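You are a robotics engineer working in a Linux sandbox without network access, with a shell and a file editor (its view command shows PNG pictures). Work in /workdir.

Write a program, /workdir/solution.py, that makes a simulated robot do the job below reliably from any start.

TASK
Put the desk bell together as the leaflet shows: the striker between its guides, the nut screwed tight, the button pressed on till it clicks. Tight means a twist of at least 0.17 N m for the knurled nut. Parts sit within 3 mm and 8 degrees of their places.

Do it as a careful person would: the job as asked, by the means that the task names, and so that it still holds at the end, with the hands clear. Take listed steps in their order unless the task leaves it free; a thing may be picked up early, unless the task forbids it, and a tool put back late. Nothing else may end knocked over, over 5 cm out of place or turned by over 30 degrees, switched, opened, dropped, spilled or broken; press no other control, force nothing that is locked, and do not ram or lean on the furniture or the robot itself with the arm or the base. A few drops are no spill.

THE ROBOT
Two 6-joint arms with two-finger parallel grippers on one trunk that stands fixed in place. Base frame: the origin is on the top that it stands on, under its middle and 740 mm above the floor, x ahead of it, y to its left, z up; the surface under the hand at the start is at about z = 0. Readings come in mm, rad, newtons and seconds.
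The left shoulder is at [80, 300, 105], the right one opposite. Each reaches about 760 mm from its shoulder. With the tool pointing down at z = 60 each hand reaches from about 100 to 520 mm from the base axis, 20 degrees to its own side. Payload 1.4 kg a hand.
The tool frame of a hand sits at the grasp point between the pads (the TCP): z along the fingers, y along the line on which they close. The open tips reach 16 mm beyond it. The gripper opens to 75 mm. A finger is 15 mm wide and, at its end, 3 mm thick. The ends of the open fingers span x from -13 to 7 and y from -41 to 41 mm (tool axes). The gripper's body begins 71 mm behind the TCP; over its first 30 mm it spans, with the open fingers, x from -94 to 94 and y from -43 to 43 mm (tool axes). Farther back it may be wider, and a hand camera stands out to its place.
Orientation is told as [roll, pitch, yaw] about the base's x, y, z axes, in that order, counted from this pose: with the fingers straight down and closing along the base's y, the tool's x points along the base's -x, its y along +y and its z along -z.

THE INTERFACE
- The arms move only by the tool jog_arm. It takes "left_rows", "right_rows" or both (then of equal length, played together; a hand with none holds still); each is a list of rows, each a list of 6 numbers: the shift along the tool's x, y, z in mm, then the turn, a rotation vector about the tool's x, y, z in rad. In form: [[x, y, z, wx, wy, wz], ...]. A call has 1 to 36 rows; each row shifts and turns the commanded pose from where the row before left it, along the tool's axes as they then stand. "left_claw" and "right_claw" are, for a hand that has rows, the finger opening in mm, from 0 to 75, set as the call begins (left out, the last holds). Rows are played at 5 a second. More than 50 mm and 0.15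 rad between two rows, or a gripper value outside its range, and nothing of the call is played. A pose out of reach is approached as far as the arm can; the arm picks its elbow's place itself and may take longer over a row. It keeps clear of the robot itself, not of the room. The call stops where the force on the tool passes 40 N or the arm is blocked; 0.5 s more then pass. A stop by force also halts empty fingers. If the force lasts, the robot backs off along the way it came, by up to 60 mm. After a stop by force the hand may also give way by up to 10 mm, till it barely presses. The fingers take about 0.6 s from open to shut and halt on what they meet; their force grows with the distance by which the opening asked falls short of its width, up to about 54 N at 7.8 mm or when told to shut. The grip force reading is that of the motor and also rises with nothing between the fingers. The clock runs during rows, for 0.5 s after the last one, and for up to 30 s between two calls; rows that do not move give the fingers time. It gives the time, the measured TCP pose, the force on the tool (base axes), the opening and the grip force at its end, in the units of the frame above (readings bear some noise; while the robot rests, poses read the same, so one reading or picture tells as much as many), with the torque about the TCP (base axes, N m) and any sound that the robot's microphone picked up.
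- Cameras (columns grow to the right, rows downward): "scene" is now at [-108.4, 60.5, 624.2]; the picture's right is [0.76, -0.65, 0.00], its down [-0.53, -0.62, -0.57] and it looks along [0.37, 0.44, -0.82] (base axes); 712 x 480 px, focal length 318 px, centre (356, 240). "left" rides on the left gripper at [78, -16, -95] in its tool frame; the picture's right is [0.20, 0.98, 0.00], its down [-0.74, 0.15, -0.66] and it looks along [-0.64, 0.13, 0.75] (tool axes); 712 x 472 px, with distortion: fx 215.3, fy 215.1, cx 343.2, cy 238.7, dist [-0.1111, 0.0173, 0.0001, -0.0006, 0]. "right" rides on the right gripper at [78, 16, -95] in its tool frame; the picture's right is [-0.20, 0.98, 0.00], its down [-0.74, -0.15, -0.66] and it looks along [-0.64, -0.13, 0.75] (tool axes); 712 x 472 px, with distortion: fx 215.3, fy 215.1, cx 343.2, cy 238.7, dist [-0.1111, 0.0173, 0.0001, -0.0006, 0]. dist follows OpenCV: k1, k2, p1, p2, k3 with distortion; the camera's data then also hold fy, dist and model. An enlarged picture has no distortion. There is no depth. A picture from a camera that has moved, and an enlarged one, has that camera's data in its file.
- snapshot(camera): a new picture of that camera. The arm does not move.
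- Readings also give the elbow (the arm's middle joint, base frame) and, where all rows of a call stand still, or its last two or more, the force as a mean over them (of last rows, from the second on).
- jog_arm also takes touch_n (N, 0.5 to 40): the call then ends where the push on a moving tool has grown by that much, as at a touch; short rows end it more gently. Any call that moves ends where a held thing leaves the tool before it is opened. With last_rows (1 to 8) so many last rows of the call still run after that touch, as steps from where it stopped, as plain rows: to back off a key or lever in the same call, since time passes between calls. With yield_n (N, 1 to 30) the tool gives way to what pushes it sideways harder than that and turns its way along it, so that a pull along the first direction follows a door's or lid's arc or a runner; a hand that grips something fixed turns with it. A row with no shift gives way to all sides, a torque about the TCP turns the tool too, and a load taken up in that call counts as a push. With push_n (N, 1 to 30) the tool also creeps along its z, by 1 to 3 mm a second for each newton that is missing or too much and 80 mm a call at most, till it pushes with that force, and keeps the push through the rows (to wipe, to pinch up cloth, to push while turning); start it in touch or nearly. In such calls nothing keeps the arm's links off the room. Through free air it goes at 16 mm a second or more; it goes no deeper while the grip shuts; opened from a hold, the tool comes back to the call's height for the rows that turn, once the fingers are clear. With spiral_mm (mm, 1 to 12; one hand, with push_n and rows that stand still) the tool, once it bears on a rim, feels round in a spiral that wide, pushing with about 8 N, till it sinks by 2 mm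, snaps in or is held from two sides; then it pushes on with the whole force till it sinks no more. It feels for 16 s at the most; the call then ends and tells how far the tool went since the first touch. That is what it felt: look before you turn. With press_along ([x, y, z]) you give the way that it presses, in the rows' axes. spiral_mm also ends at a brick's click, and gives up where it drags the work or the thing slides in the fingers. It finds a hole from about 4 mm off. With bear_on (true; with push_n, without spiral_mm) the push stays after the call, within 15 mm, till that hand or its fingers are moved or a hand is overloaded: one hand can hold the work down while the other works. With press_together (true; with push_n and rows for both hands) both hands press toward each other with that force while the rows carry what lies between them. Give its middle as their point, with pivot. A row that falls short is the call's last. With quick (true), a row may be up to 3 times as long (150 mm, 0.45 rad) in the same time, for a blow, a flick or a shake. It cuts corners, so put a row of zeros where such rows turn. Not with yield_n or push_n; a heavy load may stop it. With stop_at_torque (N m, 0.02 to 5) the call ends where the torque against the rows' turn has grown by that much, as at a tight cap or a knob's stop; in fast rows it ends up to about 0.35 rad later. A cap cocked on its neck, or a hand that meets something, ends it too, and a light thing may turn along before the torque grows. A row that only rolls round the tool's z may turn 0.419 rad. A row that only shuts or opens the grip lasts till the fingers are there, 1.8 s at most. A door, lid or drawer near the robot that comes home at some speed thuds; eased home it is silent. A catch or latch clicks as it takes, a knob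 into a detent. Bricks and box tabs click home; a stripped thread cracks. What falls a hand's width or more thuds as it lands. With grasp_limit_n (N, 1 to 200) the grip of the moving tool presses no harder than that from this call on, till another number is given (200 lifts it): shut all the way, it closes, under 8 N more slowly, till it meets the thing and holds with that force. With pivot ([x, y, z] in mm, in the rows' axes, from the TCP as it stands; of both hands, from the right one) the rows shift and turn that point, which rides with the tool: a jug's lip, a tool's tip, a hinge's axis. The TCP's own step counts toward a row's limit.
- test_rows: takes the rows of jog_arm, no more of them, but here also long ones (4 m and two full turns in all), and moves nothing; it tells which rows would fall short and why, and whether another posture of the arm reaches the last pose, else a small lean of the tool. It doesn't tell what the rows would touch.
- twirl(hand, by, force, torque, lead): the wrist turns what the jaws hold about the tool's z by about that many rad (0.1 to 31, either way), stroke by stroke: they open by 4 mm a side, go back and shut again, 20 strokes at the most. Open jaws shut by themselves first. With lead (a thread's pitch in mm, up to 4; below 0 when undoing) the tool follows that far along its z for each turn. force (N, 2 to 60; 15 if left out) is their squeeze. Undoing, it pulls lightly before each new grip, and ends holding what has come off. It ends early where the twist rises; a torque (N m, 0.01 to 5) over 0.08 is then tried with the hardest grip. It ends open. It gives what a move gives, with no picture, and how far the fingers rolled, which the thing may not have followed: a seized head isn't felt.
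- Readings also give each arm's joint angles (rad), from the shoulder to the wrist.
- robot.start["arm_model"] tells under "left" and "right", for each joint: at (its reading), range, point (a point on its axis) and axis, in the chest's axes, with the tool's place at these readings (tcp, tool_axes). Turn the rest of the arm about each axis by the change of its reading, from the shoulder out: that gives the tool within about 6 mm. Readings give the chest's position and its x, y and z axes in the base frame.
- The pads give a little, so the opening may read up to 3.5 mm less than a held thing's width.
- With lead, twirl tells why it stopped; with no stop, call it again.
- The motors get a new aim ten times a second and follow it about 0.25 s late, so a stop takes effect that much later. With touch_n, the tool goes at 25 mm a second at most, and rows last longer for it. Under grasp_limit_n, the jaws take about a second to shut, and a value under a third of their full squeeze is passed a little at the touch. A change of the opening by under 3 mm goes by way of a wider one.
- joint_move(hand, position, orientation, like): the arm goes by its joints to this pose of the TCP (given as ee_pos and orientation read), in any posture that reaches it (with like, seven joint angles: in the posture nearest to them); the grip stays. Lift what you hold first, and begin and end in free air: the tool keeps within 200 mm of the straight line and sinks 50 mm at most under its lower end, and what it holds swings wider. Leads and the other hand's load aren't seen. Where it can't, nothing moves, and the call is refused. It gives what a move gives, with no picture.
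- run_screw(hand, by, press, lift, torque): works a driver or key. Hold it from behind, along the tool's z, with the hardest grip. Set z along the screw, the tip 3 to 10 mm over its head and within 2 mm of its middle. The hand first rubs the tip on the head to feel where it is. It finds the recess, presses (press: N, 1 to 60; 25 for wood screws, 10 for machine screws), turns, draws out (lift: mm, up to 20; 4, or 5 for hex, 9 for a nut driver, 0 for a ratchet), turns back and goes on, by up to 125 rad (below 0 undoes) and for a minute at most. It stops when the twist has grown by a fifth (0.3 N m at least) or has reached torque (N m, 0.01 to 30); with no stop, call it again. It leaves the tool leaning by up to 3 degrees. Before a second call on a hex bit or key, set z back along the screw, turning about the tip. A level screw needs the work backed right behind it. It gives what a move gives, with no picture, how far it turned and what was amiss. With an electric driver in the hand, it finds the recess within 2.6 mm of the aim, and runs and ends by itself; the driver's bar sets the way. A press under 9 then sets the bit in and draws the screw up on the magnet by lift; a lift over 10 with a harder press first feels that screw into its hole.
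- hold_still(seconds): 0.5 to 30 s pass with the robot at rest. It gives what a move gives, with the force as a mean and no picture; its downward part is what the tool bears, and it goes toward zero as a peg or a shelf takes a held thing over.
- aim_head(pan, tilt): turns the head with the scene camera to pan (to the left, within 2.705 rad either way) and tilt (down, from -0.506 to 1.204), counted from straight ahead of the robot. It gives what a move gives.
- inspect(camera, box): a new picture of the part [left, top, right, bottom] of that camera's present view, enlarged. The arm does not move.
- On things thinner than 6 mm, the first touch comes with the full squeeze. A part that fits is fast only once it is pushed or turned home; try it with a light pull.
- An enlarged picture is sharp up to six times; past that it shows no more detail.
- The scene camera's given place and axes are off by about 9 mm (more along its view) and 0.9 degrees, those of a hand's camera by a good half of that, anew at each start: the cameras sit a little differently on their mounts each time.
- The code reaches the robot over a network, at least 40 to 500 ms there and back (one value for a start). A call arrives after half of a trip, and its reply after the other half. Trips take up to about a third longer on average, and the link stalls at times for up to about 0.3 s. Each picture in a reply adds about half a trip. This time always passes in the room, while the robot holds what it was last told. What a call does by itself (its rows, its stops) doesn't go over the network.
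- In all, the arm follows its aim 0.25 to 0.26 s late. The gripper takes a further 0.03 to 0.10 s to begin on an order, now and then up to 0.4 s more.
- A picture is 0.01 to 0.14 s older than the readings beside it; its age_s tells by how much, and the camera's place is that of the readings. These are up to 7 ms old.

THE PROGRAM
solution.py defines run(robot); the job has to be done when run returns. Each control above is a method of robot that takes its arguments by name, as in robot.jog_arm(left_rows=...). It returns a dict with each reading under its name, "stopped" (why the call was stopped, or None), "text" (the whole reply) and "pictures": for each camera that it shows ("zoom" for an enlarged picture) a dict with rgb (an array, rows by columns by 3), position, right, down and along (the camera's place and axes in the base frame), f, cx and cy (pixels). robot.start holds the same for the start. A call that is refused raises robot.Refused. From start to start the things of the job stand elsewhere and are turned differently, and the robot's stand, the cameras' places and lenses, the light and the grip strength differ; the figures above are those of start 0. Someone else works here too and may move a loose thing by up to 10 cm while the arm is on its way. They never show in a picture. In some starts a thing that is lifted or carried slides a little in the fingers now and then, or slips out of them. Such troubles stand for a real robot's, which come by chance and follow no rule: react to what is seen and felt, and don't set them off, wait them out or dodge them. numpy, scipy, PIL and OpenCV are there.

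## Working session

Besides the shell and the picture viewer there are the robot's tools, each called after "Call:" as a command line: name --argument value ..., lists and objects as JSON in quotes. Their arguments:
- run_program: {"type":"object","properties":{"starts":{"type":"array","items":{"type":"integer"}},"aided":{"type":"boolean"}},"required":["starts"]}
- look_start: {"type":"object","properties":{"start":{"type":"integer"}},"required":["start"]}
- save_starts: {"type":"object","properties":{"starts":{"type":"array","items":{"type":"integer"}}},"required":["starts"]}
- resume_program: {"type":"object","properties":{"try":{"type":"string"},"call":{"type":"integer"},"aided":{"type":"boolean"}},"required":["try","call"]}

Start 0 reads:
time: 0.0
left_ee_pos: [399.8, 292.2, 129.2]
left_orientation: [-0.019, -0.003, 0.005]
left_wrist_force: [-1.2, 0.1, -0.7]
left_ft_torque: [-0.01, 0.01, 0.01]
left_grip_width: 75.1
left_gripper_force: 0.2
left_joint angles: [0.01, 0.438, 0.0, 1.271, 1.428, 1.552, 0.017]
left_elbow: [191.8, 299.2, 344.1]
right_ee_pos: [304.9, -248.0, 301.9]
right_orientation: [0.347, -0.997, -0.19]
right_wrist_force: [-0.8, 0.0, -0.2]
right_ft_torque: [-0.03, -0.01, -0.04]
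right_grip_width: 75.1
right_gripper_force: 0.1
right_joint angles: [0.129, -0.648, 0.0, 1.84, 0.916, 1.497, 0.173]
right_elbow: [-77.9, -318.2, 315.9]
chest position: [-0.2, 0.1, 104.9]
chest axes: [[1.0, 0.0, 0.0], [0.0, 1.0, 0.0], [0.0, 0.0, 1.0]]
head pan, tilt: [0.866, 0.958]
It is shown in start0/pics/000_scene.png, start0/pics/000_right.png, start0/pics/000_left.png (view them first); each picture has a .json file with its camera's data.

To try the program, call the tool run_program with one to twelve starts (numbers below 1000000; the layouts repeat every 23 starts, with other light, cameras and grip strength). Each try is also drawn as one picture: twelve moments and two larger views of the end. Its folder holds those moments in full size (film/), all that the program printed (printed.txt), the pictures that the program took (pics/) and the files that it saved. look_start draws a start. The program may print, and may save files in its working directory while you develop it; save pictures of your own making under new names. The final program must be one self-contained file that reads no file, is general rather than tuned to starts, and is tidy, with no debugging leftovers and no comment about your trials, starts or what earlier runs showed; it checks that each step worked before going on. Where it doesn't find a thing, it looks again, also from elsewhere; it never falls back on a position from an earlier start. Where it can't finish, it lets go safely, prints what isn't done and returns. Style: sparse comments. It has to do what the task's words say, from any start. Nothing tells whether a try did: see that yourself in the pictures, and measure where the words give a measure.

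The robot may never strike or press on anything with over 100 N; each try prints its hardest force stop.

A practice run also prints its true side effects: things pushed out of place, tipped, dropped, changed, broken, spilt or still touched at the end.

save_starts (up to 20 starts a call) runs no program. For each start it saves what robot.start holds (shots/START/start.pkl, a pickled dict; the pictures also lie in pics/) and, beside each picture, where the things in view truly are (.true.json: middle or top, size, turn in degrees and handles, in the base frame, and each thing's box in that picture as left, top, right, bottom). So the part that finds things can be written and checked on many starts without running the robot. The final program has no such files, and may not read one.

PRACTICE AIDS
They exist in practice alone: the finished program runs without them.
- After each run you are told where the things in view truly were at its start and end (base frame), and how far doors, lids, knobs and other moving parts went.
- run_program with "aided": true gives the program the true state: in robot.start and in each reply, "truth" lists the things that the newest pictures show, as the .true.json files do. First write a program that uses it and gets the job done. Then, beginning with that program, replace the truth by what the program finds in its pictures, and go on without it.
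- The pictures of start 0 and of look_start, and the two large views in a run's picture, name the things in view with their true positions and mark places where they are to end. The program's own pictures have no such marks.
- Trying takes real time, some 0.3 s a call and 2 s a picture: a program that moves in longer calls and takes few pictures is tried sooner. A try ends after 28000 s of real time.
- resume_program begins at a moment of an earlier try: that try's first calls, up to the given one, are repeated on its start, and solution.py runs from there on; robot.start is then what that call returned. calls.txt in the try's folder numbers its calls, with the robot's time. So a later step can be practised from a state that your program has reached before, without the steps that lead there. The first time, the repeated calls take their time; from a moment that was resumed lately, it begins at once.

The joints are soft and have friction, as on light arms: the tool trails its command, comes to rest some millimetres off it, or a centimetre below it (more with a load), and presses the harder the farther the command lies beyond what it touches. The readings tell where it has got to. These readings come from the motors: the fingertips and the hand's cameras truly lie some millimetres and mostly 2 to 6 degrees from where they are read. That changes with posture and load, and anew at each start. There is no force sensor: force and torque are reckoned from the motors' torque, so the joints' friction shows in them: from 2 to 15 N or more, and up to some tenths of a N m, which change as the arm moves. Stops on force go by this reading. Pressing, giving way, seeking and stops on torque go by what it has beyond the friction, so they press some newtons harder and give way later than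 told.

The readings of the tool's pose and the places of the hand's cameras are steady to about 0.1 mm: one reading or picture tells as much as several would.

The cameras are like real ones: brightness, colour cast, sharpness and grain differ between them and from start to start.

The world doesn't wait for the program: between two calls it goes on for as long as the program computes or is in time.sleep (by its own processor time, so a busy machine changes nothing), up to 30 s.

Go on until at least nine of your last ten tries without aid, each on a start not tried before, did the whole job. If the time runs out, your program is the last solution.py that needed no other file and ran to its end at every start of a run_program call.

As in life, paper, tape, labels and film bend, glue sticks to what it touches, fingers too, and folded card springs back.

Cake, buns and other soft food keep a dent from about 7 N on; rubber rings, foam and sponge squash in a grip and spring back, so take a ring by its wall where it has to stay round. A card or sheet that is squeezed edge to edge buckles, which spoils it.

```bash
cd /workdir; ls -laR . | head -50; cat start0/pics/*.json; nproc; free -g; python3 -V
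```

```text
.:
total 16
drwxr-xr-x  4 agent agent 4096 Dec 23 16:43 .
drwxr-xr-x 22 root  root  4096 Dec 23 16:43 ..
drwxr-xr-x  2 agent agent 4096 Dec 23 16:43 pics
drwxr-xr-x  3 agent agent 4096 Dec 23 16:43 start0

./pics:
total 8
drwxr-xr-x 2 agent agent 4096 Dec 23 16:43 .
drwxr-xr-x 4 agent agent 4096 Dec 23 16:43 ..

./start0:
total 12
drwxr-xr-x 3 agent agent 4096 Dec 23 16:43 .
drwxr-xr-x 4 agent agent 4096 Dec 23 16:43 ..
drwxr-xr-x 2 agent agent 4096 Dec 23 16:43 pics

./start0/pics:
total 1308
drwxr-xr-x 2 agent agent   4096 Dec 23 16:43 .
drwxr-xr-x 3 agent agent   4096 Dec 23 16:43 ..
-rw-r--r-- 1 agent agent    274 Jan  1  1970 000_left.json
-rw-r--r-- 1 agent agent 421433 Jan  1  1970 000_left.png
-rw-r--r-- 1 agent agent    274 Jan  1  1970 000_right.json
-rw-r--r-- 1 agent agent 448087 Jan  1  1970 000_right.png
-rw-r--r-- 1 agent agent    195 Jan  1  1970 000_scene.json
-rw-r--r-- 1 agent agent 444047 Jan  1  1970 000_scene.png
{"position": [321.8, 278.2, 224.2], "right": [-0.2062, 0.9782, -0.0221], "down": [0.7357, 0.1698, 0.6557], "along": [0.6452, 0.119, -0.7547], "f": 215.3, "cx": 343.2, "cy": 238.7, "fy": 215.1, "dist": [-0.1111, 0.0173, 0.0001, -0.0006, 0], "model": "radial", "age_s": 0.035}{"position": [182.6, -242.1, 289.1], "right": [0.0111, 0.937, 0.3492], "down": [-0.1419, -0.3442, 0.9281], "along": [0.9898, -0.0598, 0.129], "f": 215.3, "cx": 343.2, "cy": 238.7, "fy": 215.1, "dist": [-0.1111, 0.0173, 0.0001, -0.0006, 0], "model": "radial", "age_s": 0.042}{"position": [-108.4, 60.5, 624.2], "right": [0.7612, -0.6486, 0.0], "down": [-0.5307, -0.6228, -0.5748], "along": [0.3728, 0.4375, -0.8183], "f": 317.7, "cx": 356.0, "cy": 240.0, "age_s": 0.037}2
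               total        used        free      shared  buff/cache   available
Mem:               3           0           3           0           0           3
Swap:              0           0           0
Python 3.13.15
```

View /workdir/start0/pics/000_scene.png

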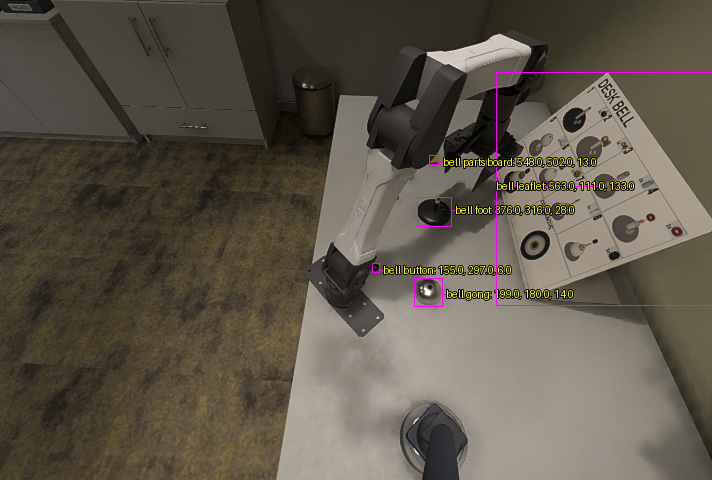

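View /workdir/start0/pics/000_left.png

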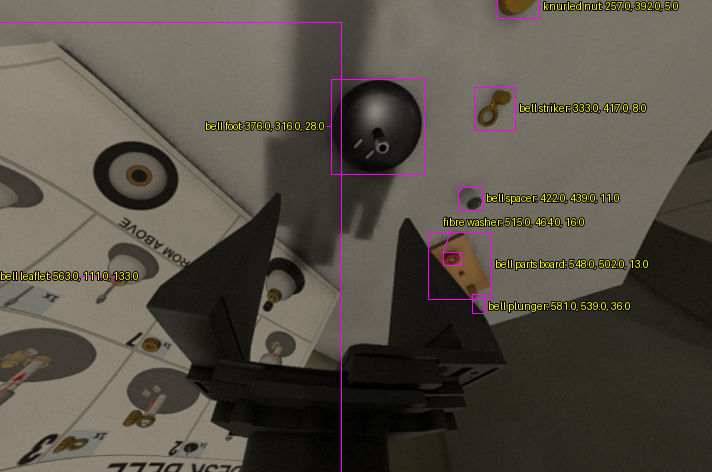

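View /workdir/start0/pics/000_right.png

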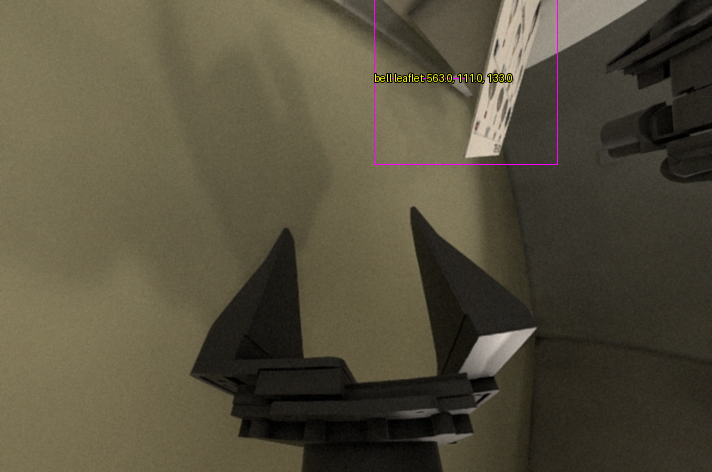

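Call:
save_starts --starts '[0,1,2,3,4,5,6,7,8,9,10,11,12,13,14,15,16,17,18,19]'

```text
shots/0: start.pkl, pics/000_scene.true.json, pics/000_right.true.json, pics/000_left.true.json
shots/1: start.pkl, pics/000_scene.true.json, pics/000_right.true.json, pics/000_left.true.json
shots/2: start.pkl, pics/000_scene.true.json, pics/000_right.true.json, pics/000_left.true.json
shots/3: start.pkl, pics/000_scene.true.json, pics/000_right.true.json, pics/000_left.true.json
shots/4: start.pkl, pics/000_scene.true.json, pics/000_right.true.json, pics/000_left.true.json
shots/5: start.pkl, pics/000_scene.true.json, pics/000_right.true.json, pics/000_left.true.json
shots/6: start.pkl, pics/000_scene.true.json, pics/000_right.true.json, pics/000_left.true.json
shots/7: start.pkl, pics/000_scene.true.json, pics/000_right.true.json, pics/000_left.true.json
shots/8: start.pkl, pics/000_scene.true.json, pics/000_right.true.json, pics/000_left.true.json
shots/9: start.pkl, pics/000_scene.true.json, pics/000_right.true.json, pics/000_left.true.json
shots/10: start.pkl, pics/000_scene.true.json, pics/000_right.true.json, pics/000_left.true.json
shots/11: start.pkl, pics/000_scene.true.json, pics/000_right.true.json, pics/000_left.true.json
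shots/12: start.pkl, pics/000_scene.true.json, pics/000_right.true.json, pics/000_left.true.json
shots/13: start.pkl, pics/000_scene.true.json, pics/000_right.true.json, pics/000_left.true.json
shots/14: start.pkl, pics/000_scene.true.json, pics/000_right.true.json, pics/000_left.true.json
shots/15: start.pkl, pics/000_scene.true.json, pics/000_right.true.json, pics/000_left.true.json
shots/16: start.pkl, pics/000_scene.true.json, pics/000_right.true.json, pics/000_left.true.json
shots/17: start.pkl, pics/000_scene.true.json, pics/000_right.true.json, pics/000_left.true.json
shots/18: start.pkl, pics/000_scene.true.json, pics/000_right.true.json, pics/000_left.true.json
shots/19: start.pkl, pics/000_scene.true.json, pics/000_right.true.json, pics/000_left.true.json
```

Call:
look_start --start 1

```text
time: 0.0
left_ee_pos: [186.9, 628.2, 112.1]
left_orientation: [-0.007, 0.009, 0.023]
left_wrist_force: [-0.7, 0.2, 0.0]
left_ft_torque: [0.01, 0.0, -0.03]
left_grip_width: 75.0
left_gripper_force: 0.0
left_joint angles: [-1.089, 0.394, 0.0, 1.405, 1.353, 1.576, -1.066]
left_elbow: [116.1, 407.9, 349.1]
right_ee_pos: [304.1, -247.6, 303.2]
right_orientation: [0.353, -0.997, -0.195]
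right_wrist_force: [-0.2, -0.3, 0.6]
right_ft_torque: [-0.01, 0.02, -0.02]
right_grip_width: 75.0
right_gripper_force: 0.1
right_joint angles: [0.129, -0.649, 0.0, 1.836, 0.918, 1.494, 0.175]
right_elbow: [-78.0, -317.8, 314.9]
chest position: [-0.0, 0.1, 105.0]
chest axes: [[1.0, 0.0, 0.0], [0.0, 1.0, 0.0], [0.0, 0.0, 1.0]]
head pan, tilt: [0.817, 0.998]
pictures: runs/002_start1/pics/000_scene.png, runs/002_start1/pics/000_right.png, runs/002_start1/pics/000_left.png
```

Call:
save_starts --starts '[20,21,22,23,24,25,46,47]'

```text
shots/20: start.pkl, pics/000_scene.true.json, pics/000_right.true.json, pics/000_left.true.json
shots/21: start.pkl, pics/000_scene.true.json, pics/000_right.true.json, pics/000_left.true.json
shots/22: start.pkl, pics/000_scene.true.json, pics/000_right.true.json, pics/000_left.true.json
shots/23: start.pkl, pics/000_scene.true.json, pics/000_right.true.json, pics/000_left.true.json
shots/24: start.pkl, pics/000_scene.true.json, pics/000_right.true.json, pics/000_left.true.json
shots/25: start.pkl, pics/000_scene.true.json, pics/000_right.true.json, pics/000_left.true.json
shots/46: start.pkl, pics/000_scene.true.json, pics/000_right.true.json, pics/000_left.true.json
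shots/47: start.pkl, pics/000_scene.true.json, pics/000_right.true.json, pics/000_left.true.json
```

```bash
cd /workdir; cat shots/0/pics/*.true.json; python3 -c "
import pickle
s=pickle.load(open('shots/0/start.pkl','rb'))
for k,v in s.items():
    if k=='pictures':
        for c,p in v.items(): print(c,{a:(b if a!='rgb' else b.shape) for a,b in p.items()})
    else: print(repr(k),repr(v))
"
```

```text
{"time_s": 0.0, "things": [{"name": "bell foot", "centre": [376.0, 316.0, 28.0], "size": [84.0, 84.0, 55.0], "yaw": -31.0, "tilt": 0, "foot_top_z": [0.0, 55.0], "box": [331, 79, 424, 174]}, {"name": "bell striker", "centre": [333.0, 417.0, 8.0], "size": [33.0, 17.0, 15.0], "yaw": 178.0, "tilt": 0, "foot_top_z": [0.0, 15.0], "box": [474, 87, 515, 130]}, {"name": "bell spacer", "centre": [422.0, 439.0, 11.0], "size": [17.0, 16.0, 22.0], "yaw": 176.0, "tilt": 0, "foot_top_z": [0.0, 22.0], "box": [458, 187, 482, 210]}, {"name": "fibre washer", "centre": [515.0, 464.0, 16.0], "size": [22.0, 21.0, 4.0], "yaw": -131.0, "tilt": 0, "foot_top_z": [14.0, 18.0], "box": [443, 252, 460, 265]}, {"name": "bell gong", "centre": [199.0, 180.0, 14.0], "size": [58.0, 58.0, 28.0], "yaw": 120.0, "tilt": 0, "foot_top_z": [0.0, 28.0]}, {"name": "bell plunger", "centre": [581.0, 539.0, 36.0], "size": [9.0, 9.0, 55.0], "yaw": -131.0, "tilt": 2, "foot_top_z": [8.0, 63.0], "box": [472, 294, 484, 313]}, {"name": "knurled nut", "centre": [257.0, 392.0, 5.0], "size": [25.0, 24.0, 10.0], "yaw": -163.0, "tilt": 0, "foot_top_z": [0.0, 10.0], "box": [497, -5, 539, 18]}, {"name": "bell button", "centre": [155.0, 297.0, 6.0], "size": [16.0, 16.0, 12.0], "yaw": 129.0, "tilt": 0, "foot_top_z": [0.0, 12.0]}, {"name": "bell leaflet", "centre": [563.0, 111.0, 133.0], "size": [420.0, 193.0, 265.0], "yaw": -135.0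, "tilt": 0, "foot_top_z": [0.0, 265.0], "box": [-89, 22, 341, 526]}, {"name": "bell parts board", "centre": [548.0, 502.0, 13.0], "size": [150.0, 60.0, 26.0], "yaw": -131.0, "tilt": 0, "foot_top_z": [0.0, 26.0], "box": [428, 232, 491, 299]}]}{"time_s": 0.0, "things": [{"name": "bell foot", "centre": [376.0, 316.0, 28.0], "size": [84.0, 84.0, 55.0], "yaw": -31.0, "tilt": 0, "foot_top_z": [0.0, 55.0]}, {"name": "bell striker", "centre": [333.0, 417.0, 8.0], "size": [33.0, 17.0, 15.0], "yaw": 178.0, "tilt": 0, "foot_top_z": [0.0, 15.0]}, {"name": "bell spacer", "centre": [422.0, 439.0, 11.0], "size": [17.0, 16.0, 22.0], "yaw": 176.0, "tilt": 0, "foot_top_z": [0.0, 22.0]}, {"name": "fibre washer", "centre": [515.0, 464.0, 16.0], "size": [22.0, 21.0, 4.0], "yaw": -131.0, "tilt": 0, "foot_top_z": [14.0, 18.0]}, {"name": "bell gong", "centre": [199.0, 180.0, 14.0], "size": [58.0, 58.0, 28.0], "yaw": 120.0, "tilt": 0, "foot_top_z": [0.0, 28.0]}, {"name": "bell plunger", "centre": [581.0, 539.0, 36.0], "size": [9.0, 9.0, 55.0], "yaw": -131.0, "tilt": 2, "foot_top_z": [8.0, 63.0]}, {"name": "knurled nut", "centre": [257.0, 392.0, 5.0], "size": [25.0, 24.0, 10.0], "yaw": -163.0, "tilt": 0, "foot_top_z": [0.0, 10.0]}, {"name": "bell button", "centre": [155.0, 297.0, 6.0], "size": [16.0, 16.0, 12.0], "yaw": 129.0, "tilt": 0, "foot_top_z": [0.0, 12.0]}, {"name": "bell leaflet", "centre": [563.0, 111.0, 133.0], "size": [420.0, 193.0, 265.0], "yaw": -135.0, "tilt": 0, "foot_top_z": [0.0, 265.0], "box": [374, -13, 557, 164]}, {"name": "bell parts board", "centre": [548.0, 502.0, 13.0], "size": [150.0, 60.0, 26.0], "yaw": -131.0, "tilt": 0, "foot_top_z": [0.0, 26.0]}]}{"time_s": 0.0, "things": [{"name": "bell foot", "centre": [376.0, 316.0, 28.0], "size": [84.0, 84.0, 55.0], "yaw": -31.0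, "tilt": 0, "foot_top_z": [0.0, 55.0], "box": [417, 197, 451, 226]}, {"name": "bell striker", "centre": [333.0, 417.0, 8.0], "size": [33.0, 17.0, 15.0], "yaw": 178.0, "tilt": 0, "foot_top_z": [0.0, 15.0]}, {"name": "bell spacer", "centre": [422.0, 439.0, 11.0], "size": [17.0, 16.0, 22.0], "yaw": 176.0, "tilt": 0, "foot_top_z": [0.0, 22.0]}, {"name": "fibre washer", "centre": [515.0, 464.0, 16.0], "size": [22.0, 21.0, 4.0], "yaw": -131.0, "tilt": 0, "foot_top_z": [14.0, 18.0]}, {"name": "bell gong", "centre": [199.0, 180.0, 14.0], "size": [58.0, 58.0, 28.0], "yaw": 120.0, "tilt": 0, "foot_top_z": [0.0, 28.0], "box": [414, 278, 442, 306]}, {"name": "bell plunger", "centre": [581.0, 539.0, 36.0], "size": [9.0, 9.0, 55.0], "yaw": -131.0, "tilt": 2, "foot_top_z": [8.0, 63.0]}, {"name": "knurled nut", "centre": [257.0, 392.0, 5.0], "size": [25.0, 24.0, 10.0], "yaw": -163.0, "tilt": 0, "foot_top_z": [0.0, 10.0]}, {"name": "bell button", "centre": [155.0, 297.0, 6.0], "size": [16.0, 16.0, 12.0], "yaw": 129.0, "tilt": 0, "foot_top_z": [0.0, 12.0], "box": [372, 263, 379, 272]}, {"name": "bell leaflet", "centre": [563.0, 111.0, 133.0], "size": [420.0, 193.0, 265.0], "yaw": -135.0, "tilt": 0, "foot_top_z": [0.0, 265.0], "box": [496, 72, 712, 305]}, {"name": "bell parts board", "centre": [548.0, 502.0, 13.0], "size": [150.0, 60.0, 26.0], "yaw": -131.0, "tilt": 0, "foot_top_z": [0.0, 26.0], "box": [429, 155, 439, 164]}]}'stopped' None
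'text' 'time: 0.0\nleft_ee_pos: [399.8, 292.2, 129.2]\nleft_orientation: [-0.019, -0.003, 0.005]\nleft_wrist_force: [-1.2, 0.1, -0.7]\nleft_ft_torque: [-0.01, 0.01, 0.01]\nleft_grip_width: 75.1\nleft_gripper_force: 0.2\nleft_joint angles: [0.01, 0.438, 0.0, 1.271, 1.428, 1.552, 0.017]\nleft_elbow: [191.8, 299.2, 344.1]\nright_ee_pos: [304.9, -248.0, 301.9]\nright_orientation: [0.347, -0.997, -0.19]\nright_wrist_force: [-0.8, 0.0, -0.2]\nright_ft_torque: [-0.03, -0.01, -0.04]\nright_grip_width: 75.1\nright_gripper_force: 0.1\nright_joint angles: [0.129, -0.648, 0.0, 1.84, 0.916, 1.497, 0.173]\nright_elbow: [-77.9, -318.2, 315.9]\nchest position: [-0.2, 0.1, 104.9]\nchest axes: [[1.0, 0.0, 0.0], [0.0, 1.0, 0.0], [0.0, 0.0, 1.0]]\nhead pan, tilt: [0.866, 0.958]'
'time' 0.0
'left_ee_pos' [399.8, 292.2, 129.2]
'left_orientation' [-0.019, -0.003, 0.005]
'left_wrist_force' [-1.2, 0.1, -0.7]
'left_ft_torque' [-0.01, 0.01, 0.01]
'left_grip_width' 75.1
'left_gripper_force' 0.2
'left_joint angles' [0.01, 0.438, 0.0, 1.271, 1.428, 1.552, 0.017]
'left_elbow' [191.8, 299.2, 344.1]
'right_ee_pos' [304.9, -248.0, 301.9]
'right_orientation' [0.347, -0.997, -0.19]
'right_wrist_force' [-0.8, 0.0, -0.2]
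'right_ft_torque' [-0.03, -0.01, -0.04]
'right_grip_width' 75.1
'right_gripper_force' 0.1
'right_joint angles' [0.129, -0.648, 0.0, 1.84, 0.916, 1.497, 0.173]
'right_elbow' [-77.9, -318.2, 315.9]
'chest position' [-0.2, 0.1, 104.9]
'chest axes' [[1.0, 0.0, 0.0], [0.0, 1.0, 0.0], [0.0, 0.0, 1.0]]
'head pan, tilt' [0.866, 0.958]
scene {'position': array([-108.4,   60.5,  624.2]), 'right': array([ 0.7612, -0.6486,  0.    ]), 'down': array([-0.5307, -0.6228, -0.5748]), 'along': array([ 0.3728,  0.4375, -0.8183]), 'f': 317.7, 'cx': 356.0, 'cy': 240.0, 'age_s': 0.037, 'rgb': (480, 712, 3)}
right {'position': array([ 182.6, -242.1,  289.1]), 'right': array([0.0111, 0.937 , 0.3492]), 'down': array([-0.1419, -0.3442,  0.9281]), 'along': array([ 0.9898, -0.0598,  0.129 ]), 'f': 215.3, 'cx': 343.2, 'cy': 238.7, 'fy': 215.1, 'dist': array([-1.111e-01,  1.730e-02,  1.000e-04, -6.000e-04,  0.000e+00]), 'model': 'radial', 'age_s': 0.042, 'rgb': (472, 712, 3)}
left {'position': array([321.8, 278.2, 224.2]), 'right': array([-0.2062,  0.9782, -0.0221]), 'down': array([0.7357, 0.1698, 0.6557]), 'along': array([ 0.6452,  0.119 , -0.7547]), 'f': 215.3, 'cx': 343.2, 'cy': 238.7, 'fy': 215.1, 'dist': array([-1.111e-01,  1.730e-02,  1.000e-04, -6.000e-04,  0.000e+00]), 'model': 'radial', 'age_s': 0.035, 'rgb': (472, 712, 3)}
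'arm_model' {'left': {'at': [0.011, 0.4386, 0.0, 1.27112, 1.42785, 1.55107, 0.01658], 'range': [[-2.58309, 3.01942], [-1.53589, 2.05949], [0.0, 0.0], [0.03491, 3.05433], [-1.53589, 1.53589], [0.03491, 3.10669], [-2.05949, 2.05949]], 'point': [[60.0, 300.0, -40.9], [80.0, 299.8, 0.0], [80.0, 299.8, 0.0], [192.1, 298.5, 239.0], [443.1, 295.8, 264.5], [482.8, 295.4, 190.7], [443.5, 295.1, 155.2]], 'axis': [[0.0, 0.0, -1.0], [0.0109, 0.9999, 0.0], [0.0, 0.0, 0.0], [0.0109, 0.9999, 0.0], [0.0109, 0.9999, 0.0], [0.9999, -0.0109, 0.004], [-0.0037, 0.0198, 0.9998]], 'slides': [False, False, False, False, False, False, False], 'tcp': [400.0, 292.3, 24.1], 'tool_axes': [[-1.0, -0.0057, -0.0036], [-0.0056, 0.9998, -0.0198], [0.0037, -0.0198, -0.9998]]}, 'right': {'at': [0.13003, -0.64664, 0.0, 1.83888, 0.91717, 1.49732, 0.17296], 'range': [[-2.58309, 3.01942], [-1.53589, 2.05949], [0.0, 0.0], [0.03491, 3.05433], [-1.53589, 1.53589], [0.03491, 3.10669], [-2.05949, 2.05949]], 'point': [[60.0, -300.0, -40.9], [79.8, -297.4, 0.0], [79.8, -297.4, 0.0], [-77.9, -318.0, 210.7], [125.8, -291.4, 357.0], [208.9, -280.5, 353.0], [218.5, -276.7, 301.0]], 'axis': [[0.0, 0.0, 1.0], [-0.1297, 0.9916, 0.0], [0.0, 0.0, 0.0], [-0.1297, 0.9916, 0.0], [-0.1297, 0.9916, 0.0], [-0.5086, -0.0665, -0.8584], [0.8394, 0.1838, -0.5115]], 'slides': [False, False, False, False, False, False, False], 'tcp': [304.9, -248.0, 197.1], 'tool_axes': [[-0.534, 0.1033, -0.8392], [-0.1015, 0.9775, 0.1848], [0.8394, 0.1838, -0.5115]]}}
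```

View /workdir/runs/002_start1/pics/000_scene.png

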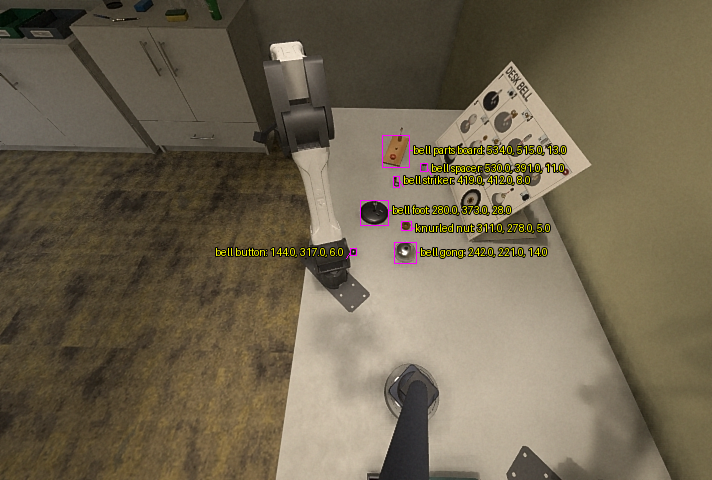

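View /workdir/runs/002_start1/pics/000_left.png

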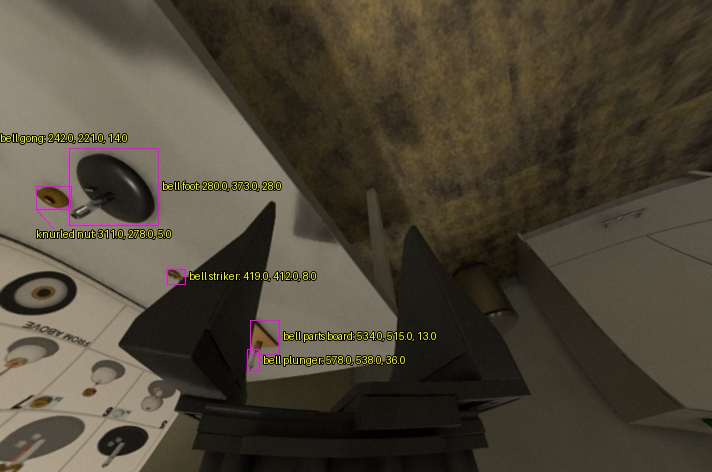

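```bash
cd /workdir; cat > tab.py <<'E'
import json,pickle,glob
import numpy as np
for s in list(range(26))+[46,47]:
    T={}
    for c in ['scene','left','right']:
        for t in json.load(open(f'shots/{s}/pics/000_{c}.true.json'))['things']: T[t['name']]=t
    st=pickle.load(open(f'shots/{s}/start.pkl','rb'))
    print(s,'L',st['left_ee_pos'],st['left_orientation'],'R',st['right_ee_pos'],st['right_orientation'],'head',st['head pan, tilt'],st['pictures']['scene']['position'],st['pictures']['scene']['f'], st['arm_model']['left']['point'][0], st['arm_model']['right']['point'][0])
    print('    ',' | '.join(f"{n.split()[-1]} {[int(x) for x in t['centre']]} {int(t['yaw'])} t{t['tilt']}" for n,t in T.items()))
    print('    ',' | '.join(f"{n.split()[-1]} {[int(x) for x in t['size']]}" for n,t in T.items()))
E
python3 tab.py
```

```text
0 L [399.8, 292.2, 129.2] [-0.019, -0.003, 0.005] R [304.9, -248.0, 301.9] [0.347, -0.997, -0.19] head [0.866, 0.958] [-108.4   60.5  624.2] 317.7 [60.0, 300.0, -40.9] [60.0, -300.0, -40.9]
     foot [376, 316, 28] -31 t0 | striker [333, 417, 8] 178 t0 | spacer [422, 439, 11] 176 t0 | washer [515, 464, 16] -131 t0 | gong [199, 180, 14] 120 t0 | plunger [581, 539, 36] -131 t2 | nut [257, 392, 5] -163 t0 | button [155, 297, 6] 129 t0 | leaflet [563, 111, 133] -135 t0 | board [548, 502, 13] -131 t0
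     foot [84, 84, 55] | striker [33, 17, 15] | spacer [17, 16, 22] | washer [22, 21, 4] | gong [58, 58, 28] | plunger [9, 9, 55] | nut [25, 24, 10] | button [16, 16, 12] | leaflet [420, 193, 265] | board [150, 60, 26]
1 L [186.9, 628.2, 112.1] [-0.007, 0.009, 0.023] R [304.1, -247.6, 303.2] [0.353, -0.997, -0.195] head [0.817, 0.998] [-107.4   55.9  621.1] 270.7 [60.0, 300.0, -40.9] [60.0, -300.0, -40.9]
     foot [280, 373, 28] -81 t0 | striker [419, 412, 8] 60 t0 | spacer [530, 391, 11] -171 t0 | gong [242, 221, 14] 153 t0 | plunger [578, 538, 36] -152 t2 | nut [311, 278, 5] -50 t0 | button [144, 317, 6] -152 t0 | board [534, 515, 13] -152 t0
     foot [84, 84, 55] | striker [33, 17, 15] | spacer [17, 16, 22] | gong [58, 58, 28] | plunger [9, 9, 55] | nut [25, 24, 10] | button [16, 16, 12] | board [150, 60, 26]
2 L [157.2, 537.9, 132.3] [-0.012, 0.019, 0.014] R [303.2, -248.6, 303.3] [0.347, -1.0, -0.192] head [0.874, 0.918] [-107.2   63.   627.5] 354.4 [60.0, 300.0, -40.9] [60.0, -300.0, -40.9]
     foot [413, 333, 28] 160 t0 | striker [418, 502, 8] -34 t0 | spacer [273, 352, 11] 157 t0 | washer [490, 439, 16] -155 t0 | gong [307, 270, 14] -77 t0 | plunger [581, 480, 36] -155 t2 | nut [230, 397, 5] -108 t0 | button [128, 243, 6] -107 t0 | board [536, 460, 13] -155 t0
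     foot [84, 84, 55] | striker [33, 17, 15] | spacer [17, 16, 22] | washer [22, 21, 4] | gong [58, 58, 28] | plunger [9, 9, 55] | nut [25, 24, 10] | button [16, 16, 12] | board [150, 60, 26]
3 L [187.1, 626.2, 106.5] [-0.015, 0.009, 0.021] R [302.9, -243.6, 301.8] [0.373, -0.988, -0.192] head [1.007, 0.911] [-115.8   69.9  628. ] 344.3 [60.0, 300.0, -40.9] [60.0, -300.0, -40.9]
     foot [350, 391, 28] -56 t0 | striker [315, 533, 8] -163 t0 | spacer [429, 475, 11] 80 t0 | washer [512, 432, 16] -124 t0 | gong [239, 451, 14] 44 t0 | plunger [568, 514, 36] -124 t2 | nut [269, 256, 5] -170 t0 | button [171, 179, 6] 106 t0 | board [540, 473, 13] -124 t0
     foot [84, 84, 55] | striker [33, 17, 15] | spacer [17, 16, 22] | washer [22, 21, 4] | gong [58, 58, 28] | plunger [9, 9, 55] | nut [25, 24, 10] | button [16, 16, 12] | board [150, 60, 26]
4 L [400.4, 291.8, 125.3] [-0.021, -0.005, 0.007] R [304.3, -248.1, 301.9] [0.345, -0.995, -0.19] head [0.391, 1.005] [-89.6  29.  620.5] 273.2 [60.0, 300.0, -40.9] [60.0, -300.0, -40.9]
     foot [406, 314, 28] 146 t0 | striker [445, 419, 8] -57 t0 | spacer [330, 610, 11] 2 t0 | gong [266, 244, 14] -13 t0 | nut [224, 367, 5] 73 t0 | button [109, 219, 6] 23 t0 | leaflet [631, 203, 133] -133 t0 | board [557, 476, 13] -118 t0
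     foot [84, 84, 55] | striker [33, 17, 15] | spacer [17, 16, 22] | gong [58, 58, 28] | nut [25, 24, 10] | button [16, 16, 12] | leaflet [420, 193, 265] | board [150, 60, 26]
5 L [157.6, 536.3, 138.0] [-0.016, 0.016, 0.017] R [303.9, -248.1, 302.7] [0.351, -0.995, -0.197] head [0.291, 1.04] [-89.6  21.2 617.9] 352.2 [60.0, 300.0, -40.9] [60.0, -300.0, -40.9]
     foot [257, 363, 28] -12 t0 | striker [418, 524, 8] 160 t0 | spacer [468, 331, 11] -111 t0 | washer [541, 447, 16] -112 t0 | gong [394, 283, 14] -27 t0 | plunger [578, 539, 36] -112 t2 | nut [209, 231, 5] -144 t0 | button [137, 335, 6] 11 t0 | board [559, 494, 13] -112 t0
     foot [84, 84, 55] | striker [33, 17, 15] | spacer [17, 16, 22] | washer [22, 21, 4] | gong [58, 58, 28] | plunger [9, 9, 55] | nut [25, 24, 10] | button [16, 16, 12] | board [150, 60, 26]
6 L [398.4, 291.9, 135.9] [-0.021, 0.002, 0.007] R [303.7, -247.7, 302.3] [0.353, -0.991, -0.195] head [0.63, 0.96] [-95.8  46.8 624.2] 364.3 [60.0, 300.0, -40.9] [60.0, -300.0, -40.9]
     foot [262, 364, 28] 149 t0 | striker [441, 408, 8] 125 t0 | spacer [336, 428, 11] -52 t0 | washer [478, 504, 16] -102 t0 | gong [416, 307, 14] 150 t0 | plunger [500, 601, 36] -102 t2 | nut [300, 237, 5] -137 t0 | button [154, 204, 6] -72 t0 | leaflet [553, 121, 133] -132 t0 | board [488, 553, 13] -102 t0
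     foot [84, 84, 55] | striker [33, 17, 15] | spacer [17, 16, 22] | washer [22, 21, 4] | gong [58, 58, 28] | plunger [9, 9, 55] | nut [25, 24, 10] | button [16, 16, 12] | leaflet [420, 193, 265] | board [150, 60, 26]
7 L [398.3, 291.7, 131.2] [-0.024, 0.003, 0.004] R [302.7, -243.6, 302.5] [0.375, -0.991, -0.192] head [0.637, 1.026] [-100.1   44.4  618.9] 340.8 [60.0, 300.0, -40.9] [60.0, -300.0, -40.9]
     foot [290, 346, 28] -85 t0 | striker [271, 460, 8] 160 t0 | spacer [484, 540, 11] -20 t0 | washer [441, 347, 16] -118 t0 | gong [238, 207, 14] 8 t0 | plunger [488, 434, 36] -118 t2 | nut [171, 108, 5] -104 t0 | button [162, 189, 6] -135 t0 | board [464, 391, 13] -118 t0 | leaflet [490, 101, 133] -125 t0
     foot [84, 84, 55] | striker [33, 17, 15] | spacer [17, 16, 22] | washer [22, 21, 4] | gong [58, 58, 28] | plunger [9, 9, 55] | nut [25, 24, 10] | button [16, 16, 12] | board [150, 60, 26] | leaflet [420, 193, 265]
8 L [399.5, 292.5, 130.5] [-0.017, 0.0, 0.005] R [302.4, -243.8, 303.4] [0.377, -0.993, -0.196] head [0.923, 1.014] [-114.5   60.2  619.9] 271.7 [60.0, 300.0, -40.9] [60.0, -300.0, -40.9]
     foot [221, 127, 28] 98 t0 | striker [299, 369, 8] 177 t0 | spacer [363, 449, 11] -25 t0 | washer [310, 279, 16] -153 t0 | gong [148, 241, 14] 55 t0 | plunger [398, 325, 36] -153 t2 | nut [115, 70, 5] 23 t0 | button [-8, 249, 6] -35 t0 | board [354, 302, 13] -153 t0 | leaflet [357, -45, 133] -147 t0
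     foot [84, 84, 55] | striker [33, 17, 15] | spacer [17, 16, 22] | washer [22, 21, 4] | gong [58, 58, 28] | plunger [9, 9, 55] | nut [25, 24, 10] | button [16, 16, 12] | board [150, 60, 26] | leaflet [420, 193, 265]
9 L [399.9, 291.8, 128.4] [-0.021, -0.002, 0.007] R [297.1, -248.1, 283.1] [0.344, -0.914, -0.206] head [0.178, 0.997] [-84.4  13.6 621.2] 325.9 [60.0, 300.0, -40.9] [60.0, -300.0, -40.9]
     foot [200, 138, 28] 132 t0 | spacer [318, 335, 11] -152 t0 | washer [384, 278, 16] -132 t0 | gong [287, 236, 14] -117 t0 | plunger [450, 352, 36] -132 t2 | nut [147, 216, 5] -34 t0 | button [107, 28, 6] 168 t0 | board [417, 315, 13] -132 t0 | leaflet [368, -33, 133] -138 t0
     foot [84, 84, 55] | spacer [17, 16, 22] | washer [22, 21, 4] | gong [58, 58, 28] | plunger [9, 9, 55] | nut [25, 24, 10] | button [16, 16, 12] | board [150, 60, 26] | leaflet [420, 193, 265]
10 L [398.1, 292.4, 140.1] [-0.021, 0.002, 0.009] R [304.2, -247.3, 301.5] [0.354, -0.991, -0.195] head [0.22, 1.037] [-88.   16.  618.2] 360.6 [60.0, 300.0, -40.9] [60.0, -300.0, -40.9]
     foot [235, 174, 28] -118 t0 | striker [172, 316, 8] -123 t0 | spacer [140, 221, 11] 76 t0 | washer [412, 274, 16] -108 t0 | gong [170, 70, 14] -14 t0 | plunger [442, 368, 36] -108 t2 | nut [80, 136, 5] 11 t0 | button [23, 166, 6] -121 t0 | board [427, 321, 13] -108 t0 | leaflet [445, 30, 133] -123 t0
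     foot [84, 84, 55] | striker [33, 17, 15] | spacer [17, 16, 22] | washer [22, 21, 4] | gong [58, 58, 28] | plunger [9, 9, 55] | nut [25, 24, 10] | button [16, 16, 12] | board [150, 60, 26] | leaflet [420, 193, 265]
11 L [157.5, 535.5, 125.8] [-0.019, 0.016, 0.016] R [302.8, -243.2, 302.2] [0.379, -0.988, -0.194] head [0.421, 0.789] [-77.6  36.7 638.7] 269.2 [60.0, 300.0, -40.9] [60.0, -300.0, -40.9]
     foot [421, 333, 28] -166 t0 | striker [278, 403, 8] -177 t0 | spacer [422, 522, 11] -174 t0 | gong [289, 193, 14] 55 t0 | nut [212, 389, 5] -33 t0 | button [166, 196, 6] -71 t0 | leaflet [470, 96, 133] -129 t0 | board [577, 440, 13] -168 t0
     foot [84, 84, 55] | striker [33, 17, 15] | spacer [17, 16, 22] | gong [58, 58, 28] | nut [25, 24, 10] | button [16, 16, 12] | leaflet [420, 193, 265] | board [150, 60, 26]
12 L [157.7, 536.8, 135.3] [-0.016, 0.016, 0.016] R [305.0, -247.5, 301.9] [0.365, -0.991, -0.213] head [0.435, 0.983] [-89.4  32.8 622.4] 330.6 [60.0, 300.0, -40.9] [60.0, -300.0, -40.9]
     foot [285, 145, 28] 62 t0 | striker [249, 495, 8] 167 t0 | spacer [583, 450, 11] 129 t0 | washer [384, 399, 16] -129 t0 | gong [259, 322, 14] 5 t0 | plunger [447, 476, 36] -129 t2 | nut [151, 196, 5] -159 t0 | button [101, 123, 6] 105 t0 | board [416, 438, 13] -129 t0 | leaflet [485, 40, 133] -139 t0
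     foot [84, 84, 55] | striker [33, 17, 15] | spacer [17, 16, 22] | washer [22, 21, 4] | gong [58, 58, 28] | plunger [9, 9, 55] | nut [25, 24, 10] | button [16, 16, 12] | board [150, 60, 26] | leaflet [420, 193, 265]
13 L [186.0, 626.6, 106.4] [-0.014, 0.014, 0.021] R [303.4, -243.1, 302.7] [0.377, -0.991, -0.192] head [0.969, 1.058] [-119.1   59.6  616.7] 296.1 [60.0, 300.0, -40.9] [60.0, -300.0, -40.9]
     foot [229, 451, 28] 60 t0 | striker [348, 485, 8] -7 t0 | spacer [418, 269, 11] -23 t0 | washer [445, 533, 16] -103 t0 | gong [372, 354, 14] -14 t0 | plunger [468, 630, 36] -103 t2 | nut [229, 332, 5] 110 t0 | button [190, 258, 6] 109 t0 | board [456, 582, 13] -103 t0
     foot [84, 84, 55] | striker [33, 17, 15] | spacer [17, 16, 22] | washer [22, 21, 4] | gong [58, 58, 28] | plunger [9, 9, 55] | nut [25, 24, 10] | button [16, 16, 12] | board [150, 60, 26]
14 L [306.1, 293.3, 120.2] [-0.019, 0.002, 0.009] R [398.7, -292.4, 125.5] [0.019, 0.007, -0.009] head [0.616, 1.18] [-109.2   36.   608.5] 300.5 [60.0, 300.0, -40.9] [60.0, -300.0, -40.9]
     foot [112, 118, 28] -159 t0 | striker [1, 240, 8] 149 t0 | spacer [103, 468, 11] 17 t0 | washer [244, 266, 16] -74 t0 | gong [224, 23, 14] 39 t0 | plunger [217, 362, 36] -74 t2 | nut [143, 23, 5] 119 t0 | button [101, -37, 6] 113 t0 | leaflet [436, 237, 133] -101 t0 | board [230, 315, 13] -74 t0 | hood [215, -550, 40] -90 t0 | cassette [95, -540, 14] -90 t0
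     foot [84, 84, 55] | striker [33, 17, 15] | spacer [17, 16, 22] | washer [22, 21, 4] | gong [58, 58, 28] | plunger [9, 9, 55] | nut [25, 24, 10] | button [16, 16, 12] | leaflet [420, 193, 265] | board [150, 60, 26] | hood [146, 86, 80] | cassette [130, 58, 28]
15 L [398.5, 291.7, 115.0] [-0.023, 0.004, 0.007] R [304.0, -247.3, 301.5] [0.351, -0.99, -0.192] head [0.375, 0.998] [-88.7  28.1 621.2] 291.2 [60.0, 300.0, -40.9] [60.0, -300.0, -40.9]
     foot [343, 260, 28] -42 t0 | striker [214, 327, 8] -77 t0 | spacer [321, 358, 11] 49 t0 | washer [444, 340, 16] -118 t0 | gong [170, 142, 14] 120 t0 | plunger [492, 428, 36] -118 t2 | nut [226, 255, 5] -114 t0 | button [70, 99, 6] 84 t0 | board [468, 384, 13] -118 t0 | leaflet [547, 172, 133] -131 t0
     foot [84, 84, 55] | striker [33, 17, 15] | spacer [17, 16, 22] | washer [22, 21, 4] | gong [58, 58, 28] | plunger [9, 9, 55] | nut [25, 24, 10] | button [16, 16, 12] | board [150, 60, 26] | leaflet [420, 193, 265]
16 L [399.7, 292.4, 111.3] [-0.017, -0.002, 0.009] R [304.6, -247.5, 302.4] [0.353, -0.995, -0.194] head [0.188, 1.025] [-86.6  14.1 619.2] 358.9 [60.0, 300.0, -40.9] [60.0, -300.0, -40.9]
     foot [423, 288, 28] 134 t0 | striker [326, 339, 8] -80 t0 | spacer [410, 406, 11] 54 t0 | washer [523, 378, 16] -121 t0 | gong [281, 100, 14] -28 t0 | nut [258, 337, 5] 150 t0 | button [120, 234, 6] 64 t0 | board [548, 420, 13] -121 t0 | leaflet [524, 91, 133] -127 t0
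     foot [84, 84, 55] | striker [33, 17, 15] | spacer [17, 16, 22] | washer [22, 21, 4] | gong [58, 58, 28] | nut [25, 24, 10] | button [16, 16, 12] | board [150, 60, 26] | leaflet [420, 193, 265]
17 L [157.1, 537.0, 124.3] [-0.014, 0.021, 0.014] R [304.6, -246.5, 302.9] [0.358, -0.997, -0.195] head [0.611, 0.791] [-86.2  51.7 638.5] 310.0 [60.0, 300.0, -40.9] [60.0, -300.0, -40.9]
     foot [363, 373, 28] 7 t0 | striker [251, 495, 8] -136 t0 | spacer [320, 581, 11] 171 t0 | washer [456, 446, 16] -152 t0 | gong [298, 224, 14] 15 t0 | nut [257, 400, 5] -118 t0 | button [278, 316, 6] -167 t0 | board [500, 470, 13] -152 t0
     foot [84, 84, 55] | striker [33, 17, 15] | spacer [17, 16, 22] | washer [22, 21, 4] | gong [58, 58, 28] | nut [25, 24, 10] | button [16, 16, 12] | board [150, 60, 26]
18 L [400.4, 292.8, 125.0] [-0.018, -0.007, 0.005] R [304.5, -245.6, 303.9] [0.363, -0.997, -0.196] head [0.525, 0.887] [-86.9  42.3 630.1] 293.8 [60.0, 300.0, -40.9] [60.0, -300.0, -40.9]
     foot [284, 239, 28] -50 t0 | striker [174, 290, 8] -14 t0 | spacer [333, 399, 11] -106 t0 | washer [376, 315, 16] -140 t0 | gong [187, 137, 14] 99 t0 | plunger [453, 379, 36] -140 t2 | nut [120, 212, 5] 175 t0 | button [104, 120, 6] 22 t0 | board [415, 347, 13] -140 t0 | leaflet [504, 59, 133] -130 t0
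     foot [84, 84, 55] | striker [33, 17, 15] | spacer [17, 16, 22] | washer [22, 21, 4] | gong [58, 58, 28] | plunger [9, 9, 55] | nut [25, 24, 10] | button [16, 16, 12] | board [150, 60, 26] | leaflet [420, 193, 265]
19 L [158.9, 537.8, 138.1] [-0.016, 0.011, 0.015] R [304.7, -246.8, 302.6] [0.356, -0.996, -0.195] head [0.513, 0.881] [-86.2  41.5 630.6] 302.1 [60.0, 300.0, -40.9] [60.0, -300.0, -40.9]
     foot [388, 360, 28] 60 t0 | striker [292, 490, 8] -35 t0 | spacer [202, 369, 11] 25 t0 | washer [551, 398, 16] -137 t0 | gong [342, 260, 14] -44 t0 | plunger [625, 465, 36] -137 t2 | nut [279, 387, 5] 124 t0 | button [123, 390, 6] -112 t0
     foot [84, 84, 55] | striker [33, 17, 15] | spacer [17, 16, 22] | washer [22, 21, 4] | gong [58, 58, 28] | plunger [9, 9, 55] | nut [25, 24, 10] | button [16, 16, 12]
20 L [400.4, 293.1, 124.4] [-0.015, -0.004, 0.01] R [304.2, -247.7, 300.9] [0.347, -0.989, -0.19] head [0.862, 0.993] [-109.9   58.5  621.4] 294.7 [60.0, 300.0, -40.9] [60.0, -300.0, -40.9]
     foot [273, 225, 28] -17 t0 | washer [398, 291, 16] -135 t0 | gong [250, 92, 14] -46 t0 | plunger [468, 361, 36] -135 t2 | nut [116, 151, 5] -142 t0 | button [201, 153, 6] -126 t0 | board [433, 327, 13] -135 t0 | leaflet [520, 99, 133] -135 t0
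     foot [84, 84, 55] | washer [22, 21, 4] | gong [58, 58, 28] | plunger [9, 9, 55] | nut [25, 24, 10] | button [16, 16, 12] | board [150, 60, 26] | leaflet [420, 193, 265]
21 L [157.7, 537.2, 128.7] [-0.017, 0.016, 0.014] R [304.2, -247.1, 301.3] [0.356, -0.99, -0.197] head [0.913, 0.794] [-105.    71.1  638.1] 278.3 [60.0, 300.0, -40.9] [60.0, -300.0, -40.9]
     foot [311, 268, 28] 136 t0 | striker [356, 585, 8] -26 t0 | spacer [264, 363, 11] -169 t0 | washer [471, 441, 16] -143 t0 | gong [330, 452, 14] 163 t0 | plunger [551, 501, 36] -143 t2 | nut [355, 347, 5] 81 t0 | button [195, 292, 6] -112 t0 | board [511, 471, 13] -143 t0
     foot [84, 84, 55] | striker [33, 17, 15] | spacer [17, 16, 22] | washer [22, 21, 4] | gong [58, 58, 28] | plunger [9, 9, 55] | nut [25, 24, 10] | button [16, 16, 12] | board [150, 60, 26]
22 L [157.1, 535.8, 123.8] [-0.021, 0.018, 0.014] R [304.4, -247.7, 303.1] [0.353, -0.998, -0.195] head [0.679, 0.761] [-86.5  59.2 638.5] 278.4 [60.0, 300.0, -40.9] [60.0, -300.0, -40.9]
     foot [430, 633, 28] 26 t0 | striker [342, 380, 8] 75 t0 | spacer [261, 423, 11] 35 t0 | gong [270, 297, 14] 64 t0 | nut [230, 161, 5] -53 t0 | button [291, 180, 6] -136 t0 | board [519, 378, 13] -123 t0
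     foot [84, 84, 55] | striker [33, 17, 15] | spacer [17, 16, 22] | gong [58, 58, 28] | nut [25, 24, 10] | button [16, 16, 12] | board [150, 60, 26]
23 L [400.1, 292.3, 129.1] [-0.019, -0.004, 0.005] R [305.0, -248.0, 302.2] [0.347, -0.997, -0.19] head [0.878, 0.841] [-104.2   67.   634. ] 310.0 [60.0, 300.0, -40.9] [60.0, -300.0, -40.9]
     foot [376, 316, 28] -31 t0 | striker [333, 417, 8] 178 t0 | spacer [422, 439, 11] 176 t0 | washer [515, 464, 16] -131 t0 | gong [199, 180, 14] 120 t0 | plunger [581, 539, 36] -131 t2 | nut [257, 392, 5] -163 t0 | button [155, 297, 6] 129 t0 | leaflet [563, 111, 133] -135 t0 | board [548, 502, 13] -131 t0
     foot [84, 84, 55] | striker [33, 17, 15] | spacer [17, 16, 22] | washer [22, 21, 4] | gong [58, 58, 28] | plunger [9, 9, 55] | nut [25, 24, 10] | button [16, 16, 12] | leaflet [420, 193, 265] | board [150, 60, 26]
24 L [187.0, 628.4, 111.9] [-0.007, 0.009, 0.023] R [304.2, -247.7, 303.1] [0.352, -0.997, -0.196] head [0.225, 0.74] [-69.6  20.7 643.2] 267.6 [60.0, 300.0, -40.9] [60.0, -300.0, -40.9]
     foot [280, 373, 28] -81 t0 | striker [419, 412, 8] 60 t0 | spacer [530, 391, 11] -171 t0 | gong [242, 221, 14] 153 t0 | nut [311, 278, 5] -50 t0 | button [144, 317, 6] -152 t0 | board [534, 515, 13] -152 t0
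     foot [84, 84, 55] | striker [33, 17, 15] | spacer [17, 16, 22] | gong [58, 58, 28] | nut [25, 24, 10] | button [16, 16, 12] | board [150, 60, 26]
25 L [157.4, 537.7, 132.2] [-0.012, 0.019, 0.014] R [303.1, -248.5, 303.2] [0.347, -1.0, -0.192] head [0.52, 0.909] [-88.2  41.1 628.2] 367.4 [60.0, 300.0, -40.9] [60.0, -300.0, -40.9]
     foot [413, 333, 28] 160 t0 | striker [418, 502, 8] -34 t0 | spacer [273, 352, 11] 157 t0 | washer [490, 439, 16] -155 t0 | gong [307, 270, 14] -77 t0 | plunger [581, 480, 36] -155 t2 | nut [230, 397, 5] -108 t0 | button [128, 243, 6] -107 t0 | board [536, 460, 13] -155 t0
     foot [84, 84, 55] | striker [33, 17, 15] | spacer [17, 16, 22] | washer [22, 21, 4] | gong [58, 58, 28] | plunger [9, 9, 55] | nut [25, 24, 10] | button [16, 16, 12] | board [150, 60, 26]
46 L [400.0, 292.3, 129.2] [-0.019, -0.003, 0.005] R [305.0, -248.1, 302.1] [0.347, -0.997, -0.191] head [0.298, 0.805] [-74.7  26.3 637.3] 283.1 [60.0, 300.0, -40.9] [60.0, -300.0, -40.9]
     foot [376, 316, 28] -31 t0 | striker [333, 417, 8] 178 t0 | spacer [422, 439, 11] 176 t0 | washer [515, 464, 16] -131 t0 | gong [199, 180, 14] 120 t0 | plunger [581, 539, 36] -131 t2 | nut [257, 392, 5] -163 t0 | button [155, 297, 6] 129 t0 | leaflet [563, 111, 133] -135 t0 | board [548, 502, 13] -131 t0
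     foot [84, 84, 55] | striker [33, 17, 15] | spacer [17, 16, 22] | washer [22, 21, 4] | gong [58, 58, 28] | plunger [9, 9, 55] | nut [25, 24, 10] | button [16, 16, 12] | leaflet [420, 193, 265] | board [150, 60, 26]
47 L [187.1, 628.3, 111.7] [-0.007, 0.009, 0.023] R [304.2, -247.6, 303.2] [0.353, -0.998, -0.195] head [0.717, 0.927] [-98.4  53.6 626.7] 350.2 [60.0, 300.0, -40.9] [60.0, -300.0, -40.9]
     foot [280, 373, 28] -81 t0 | striker [419, 412, 8] 60 t0 | spacer [530, 391, 11] -171 t0 | washer [490, 491, 16] -152 t0 | gong [242, 221, 14] 153 t0 | nut [311, 278, 5] -50 t0 | button [144, 317, 6] -152 t0 | board [534, 515, 13] -152 t0
     foot [84, 84, 55] | striker [33, 17, 15] | spacer [17, 16, 22] | washer [22, 21, 4] | gong [58, 58, 28] | nut [25, 24, 10] | button [16, 16, 12] | board [150, 60, 26]
```

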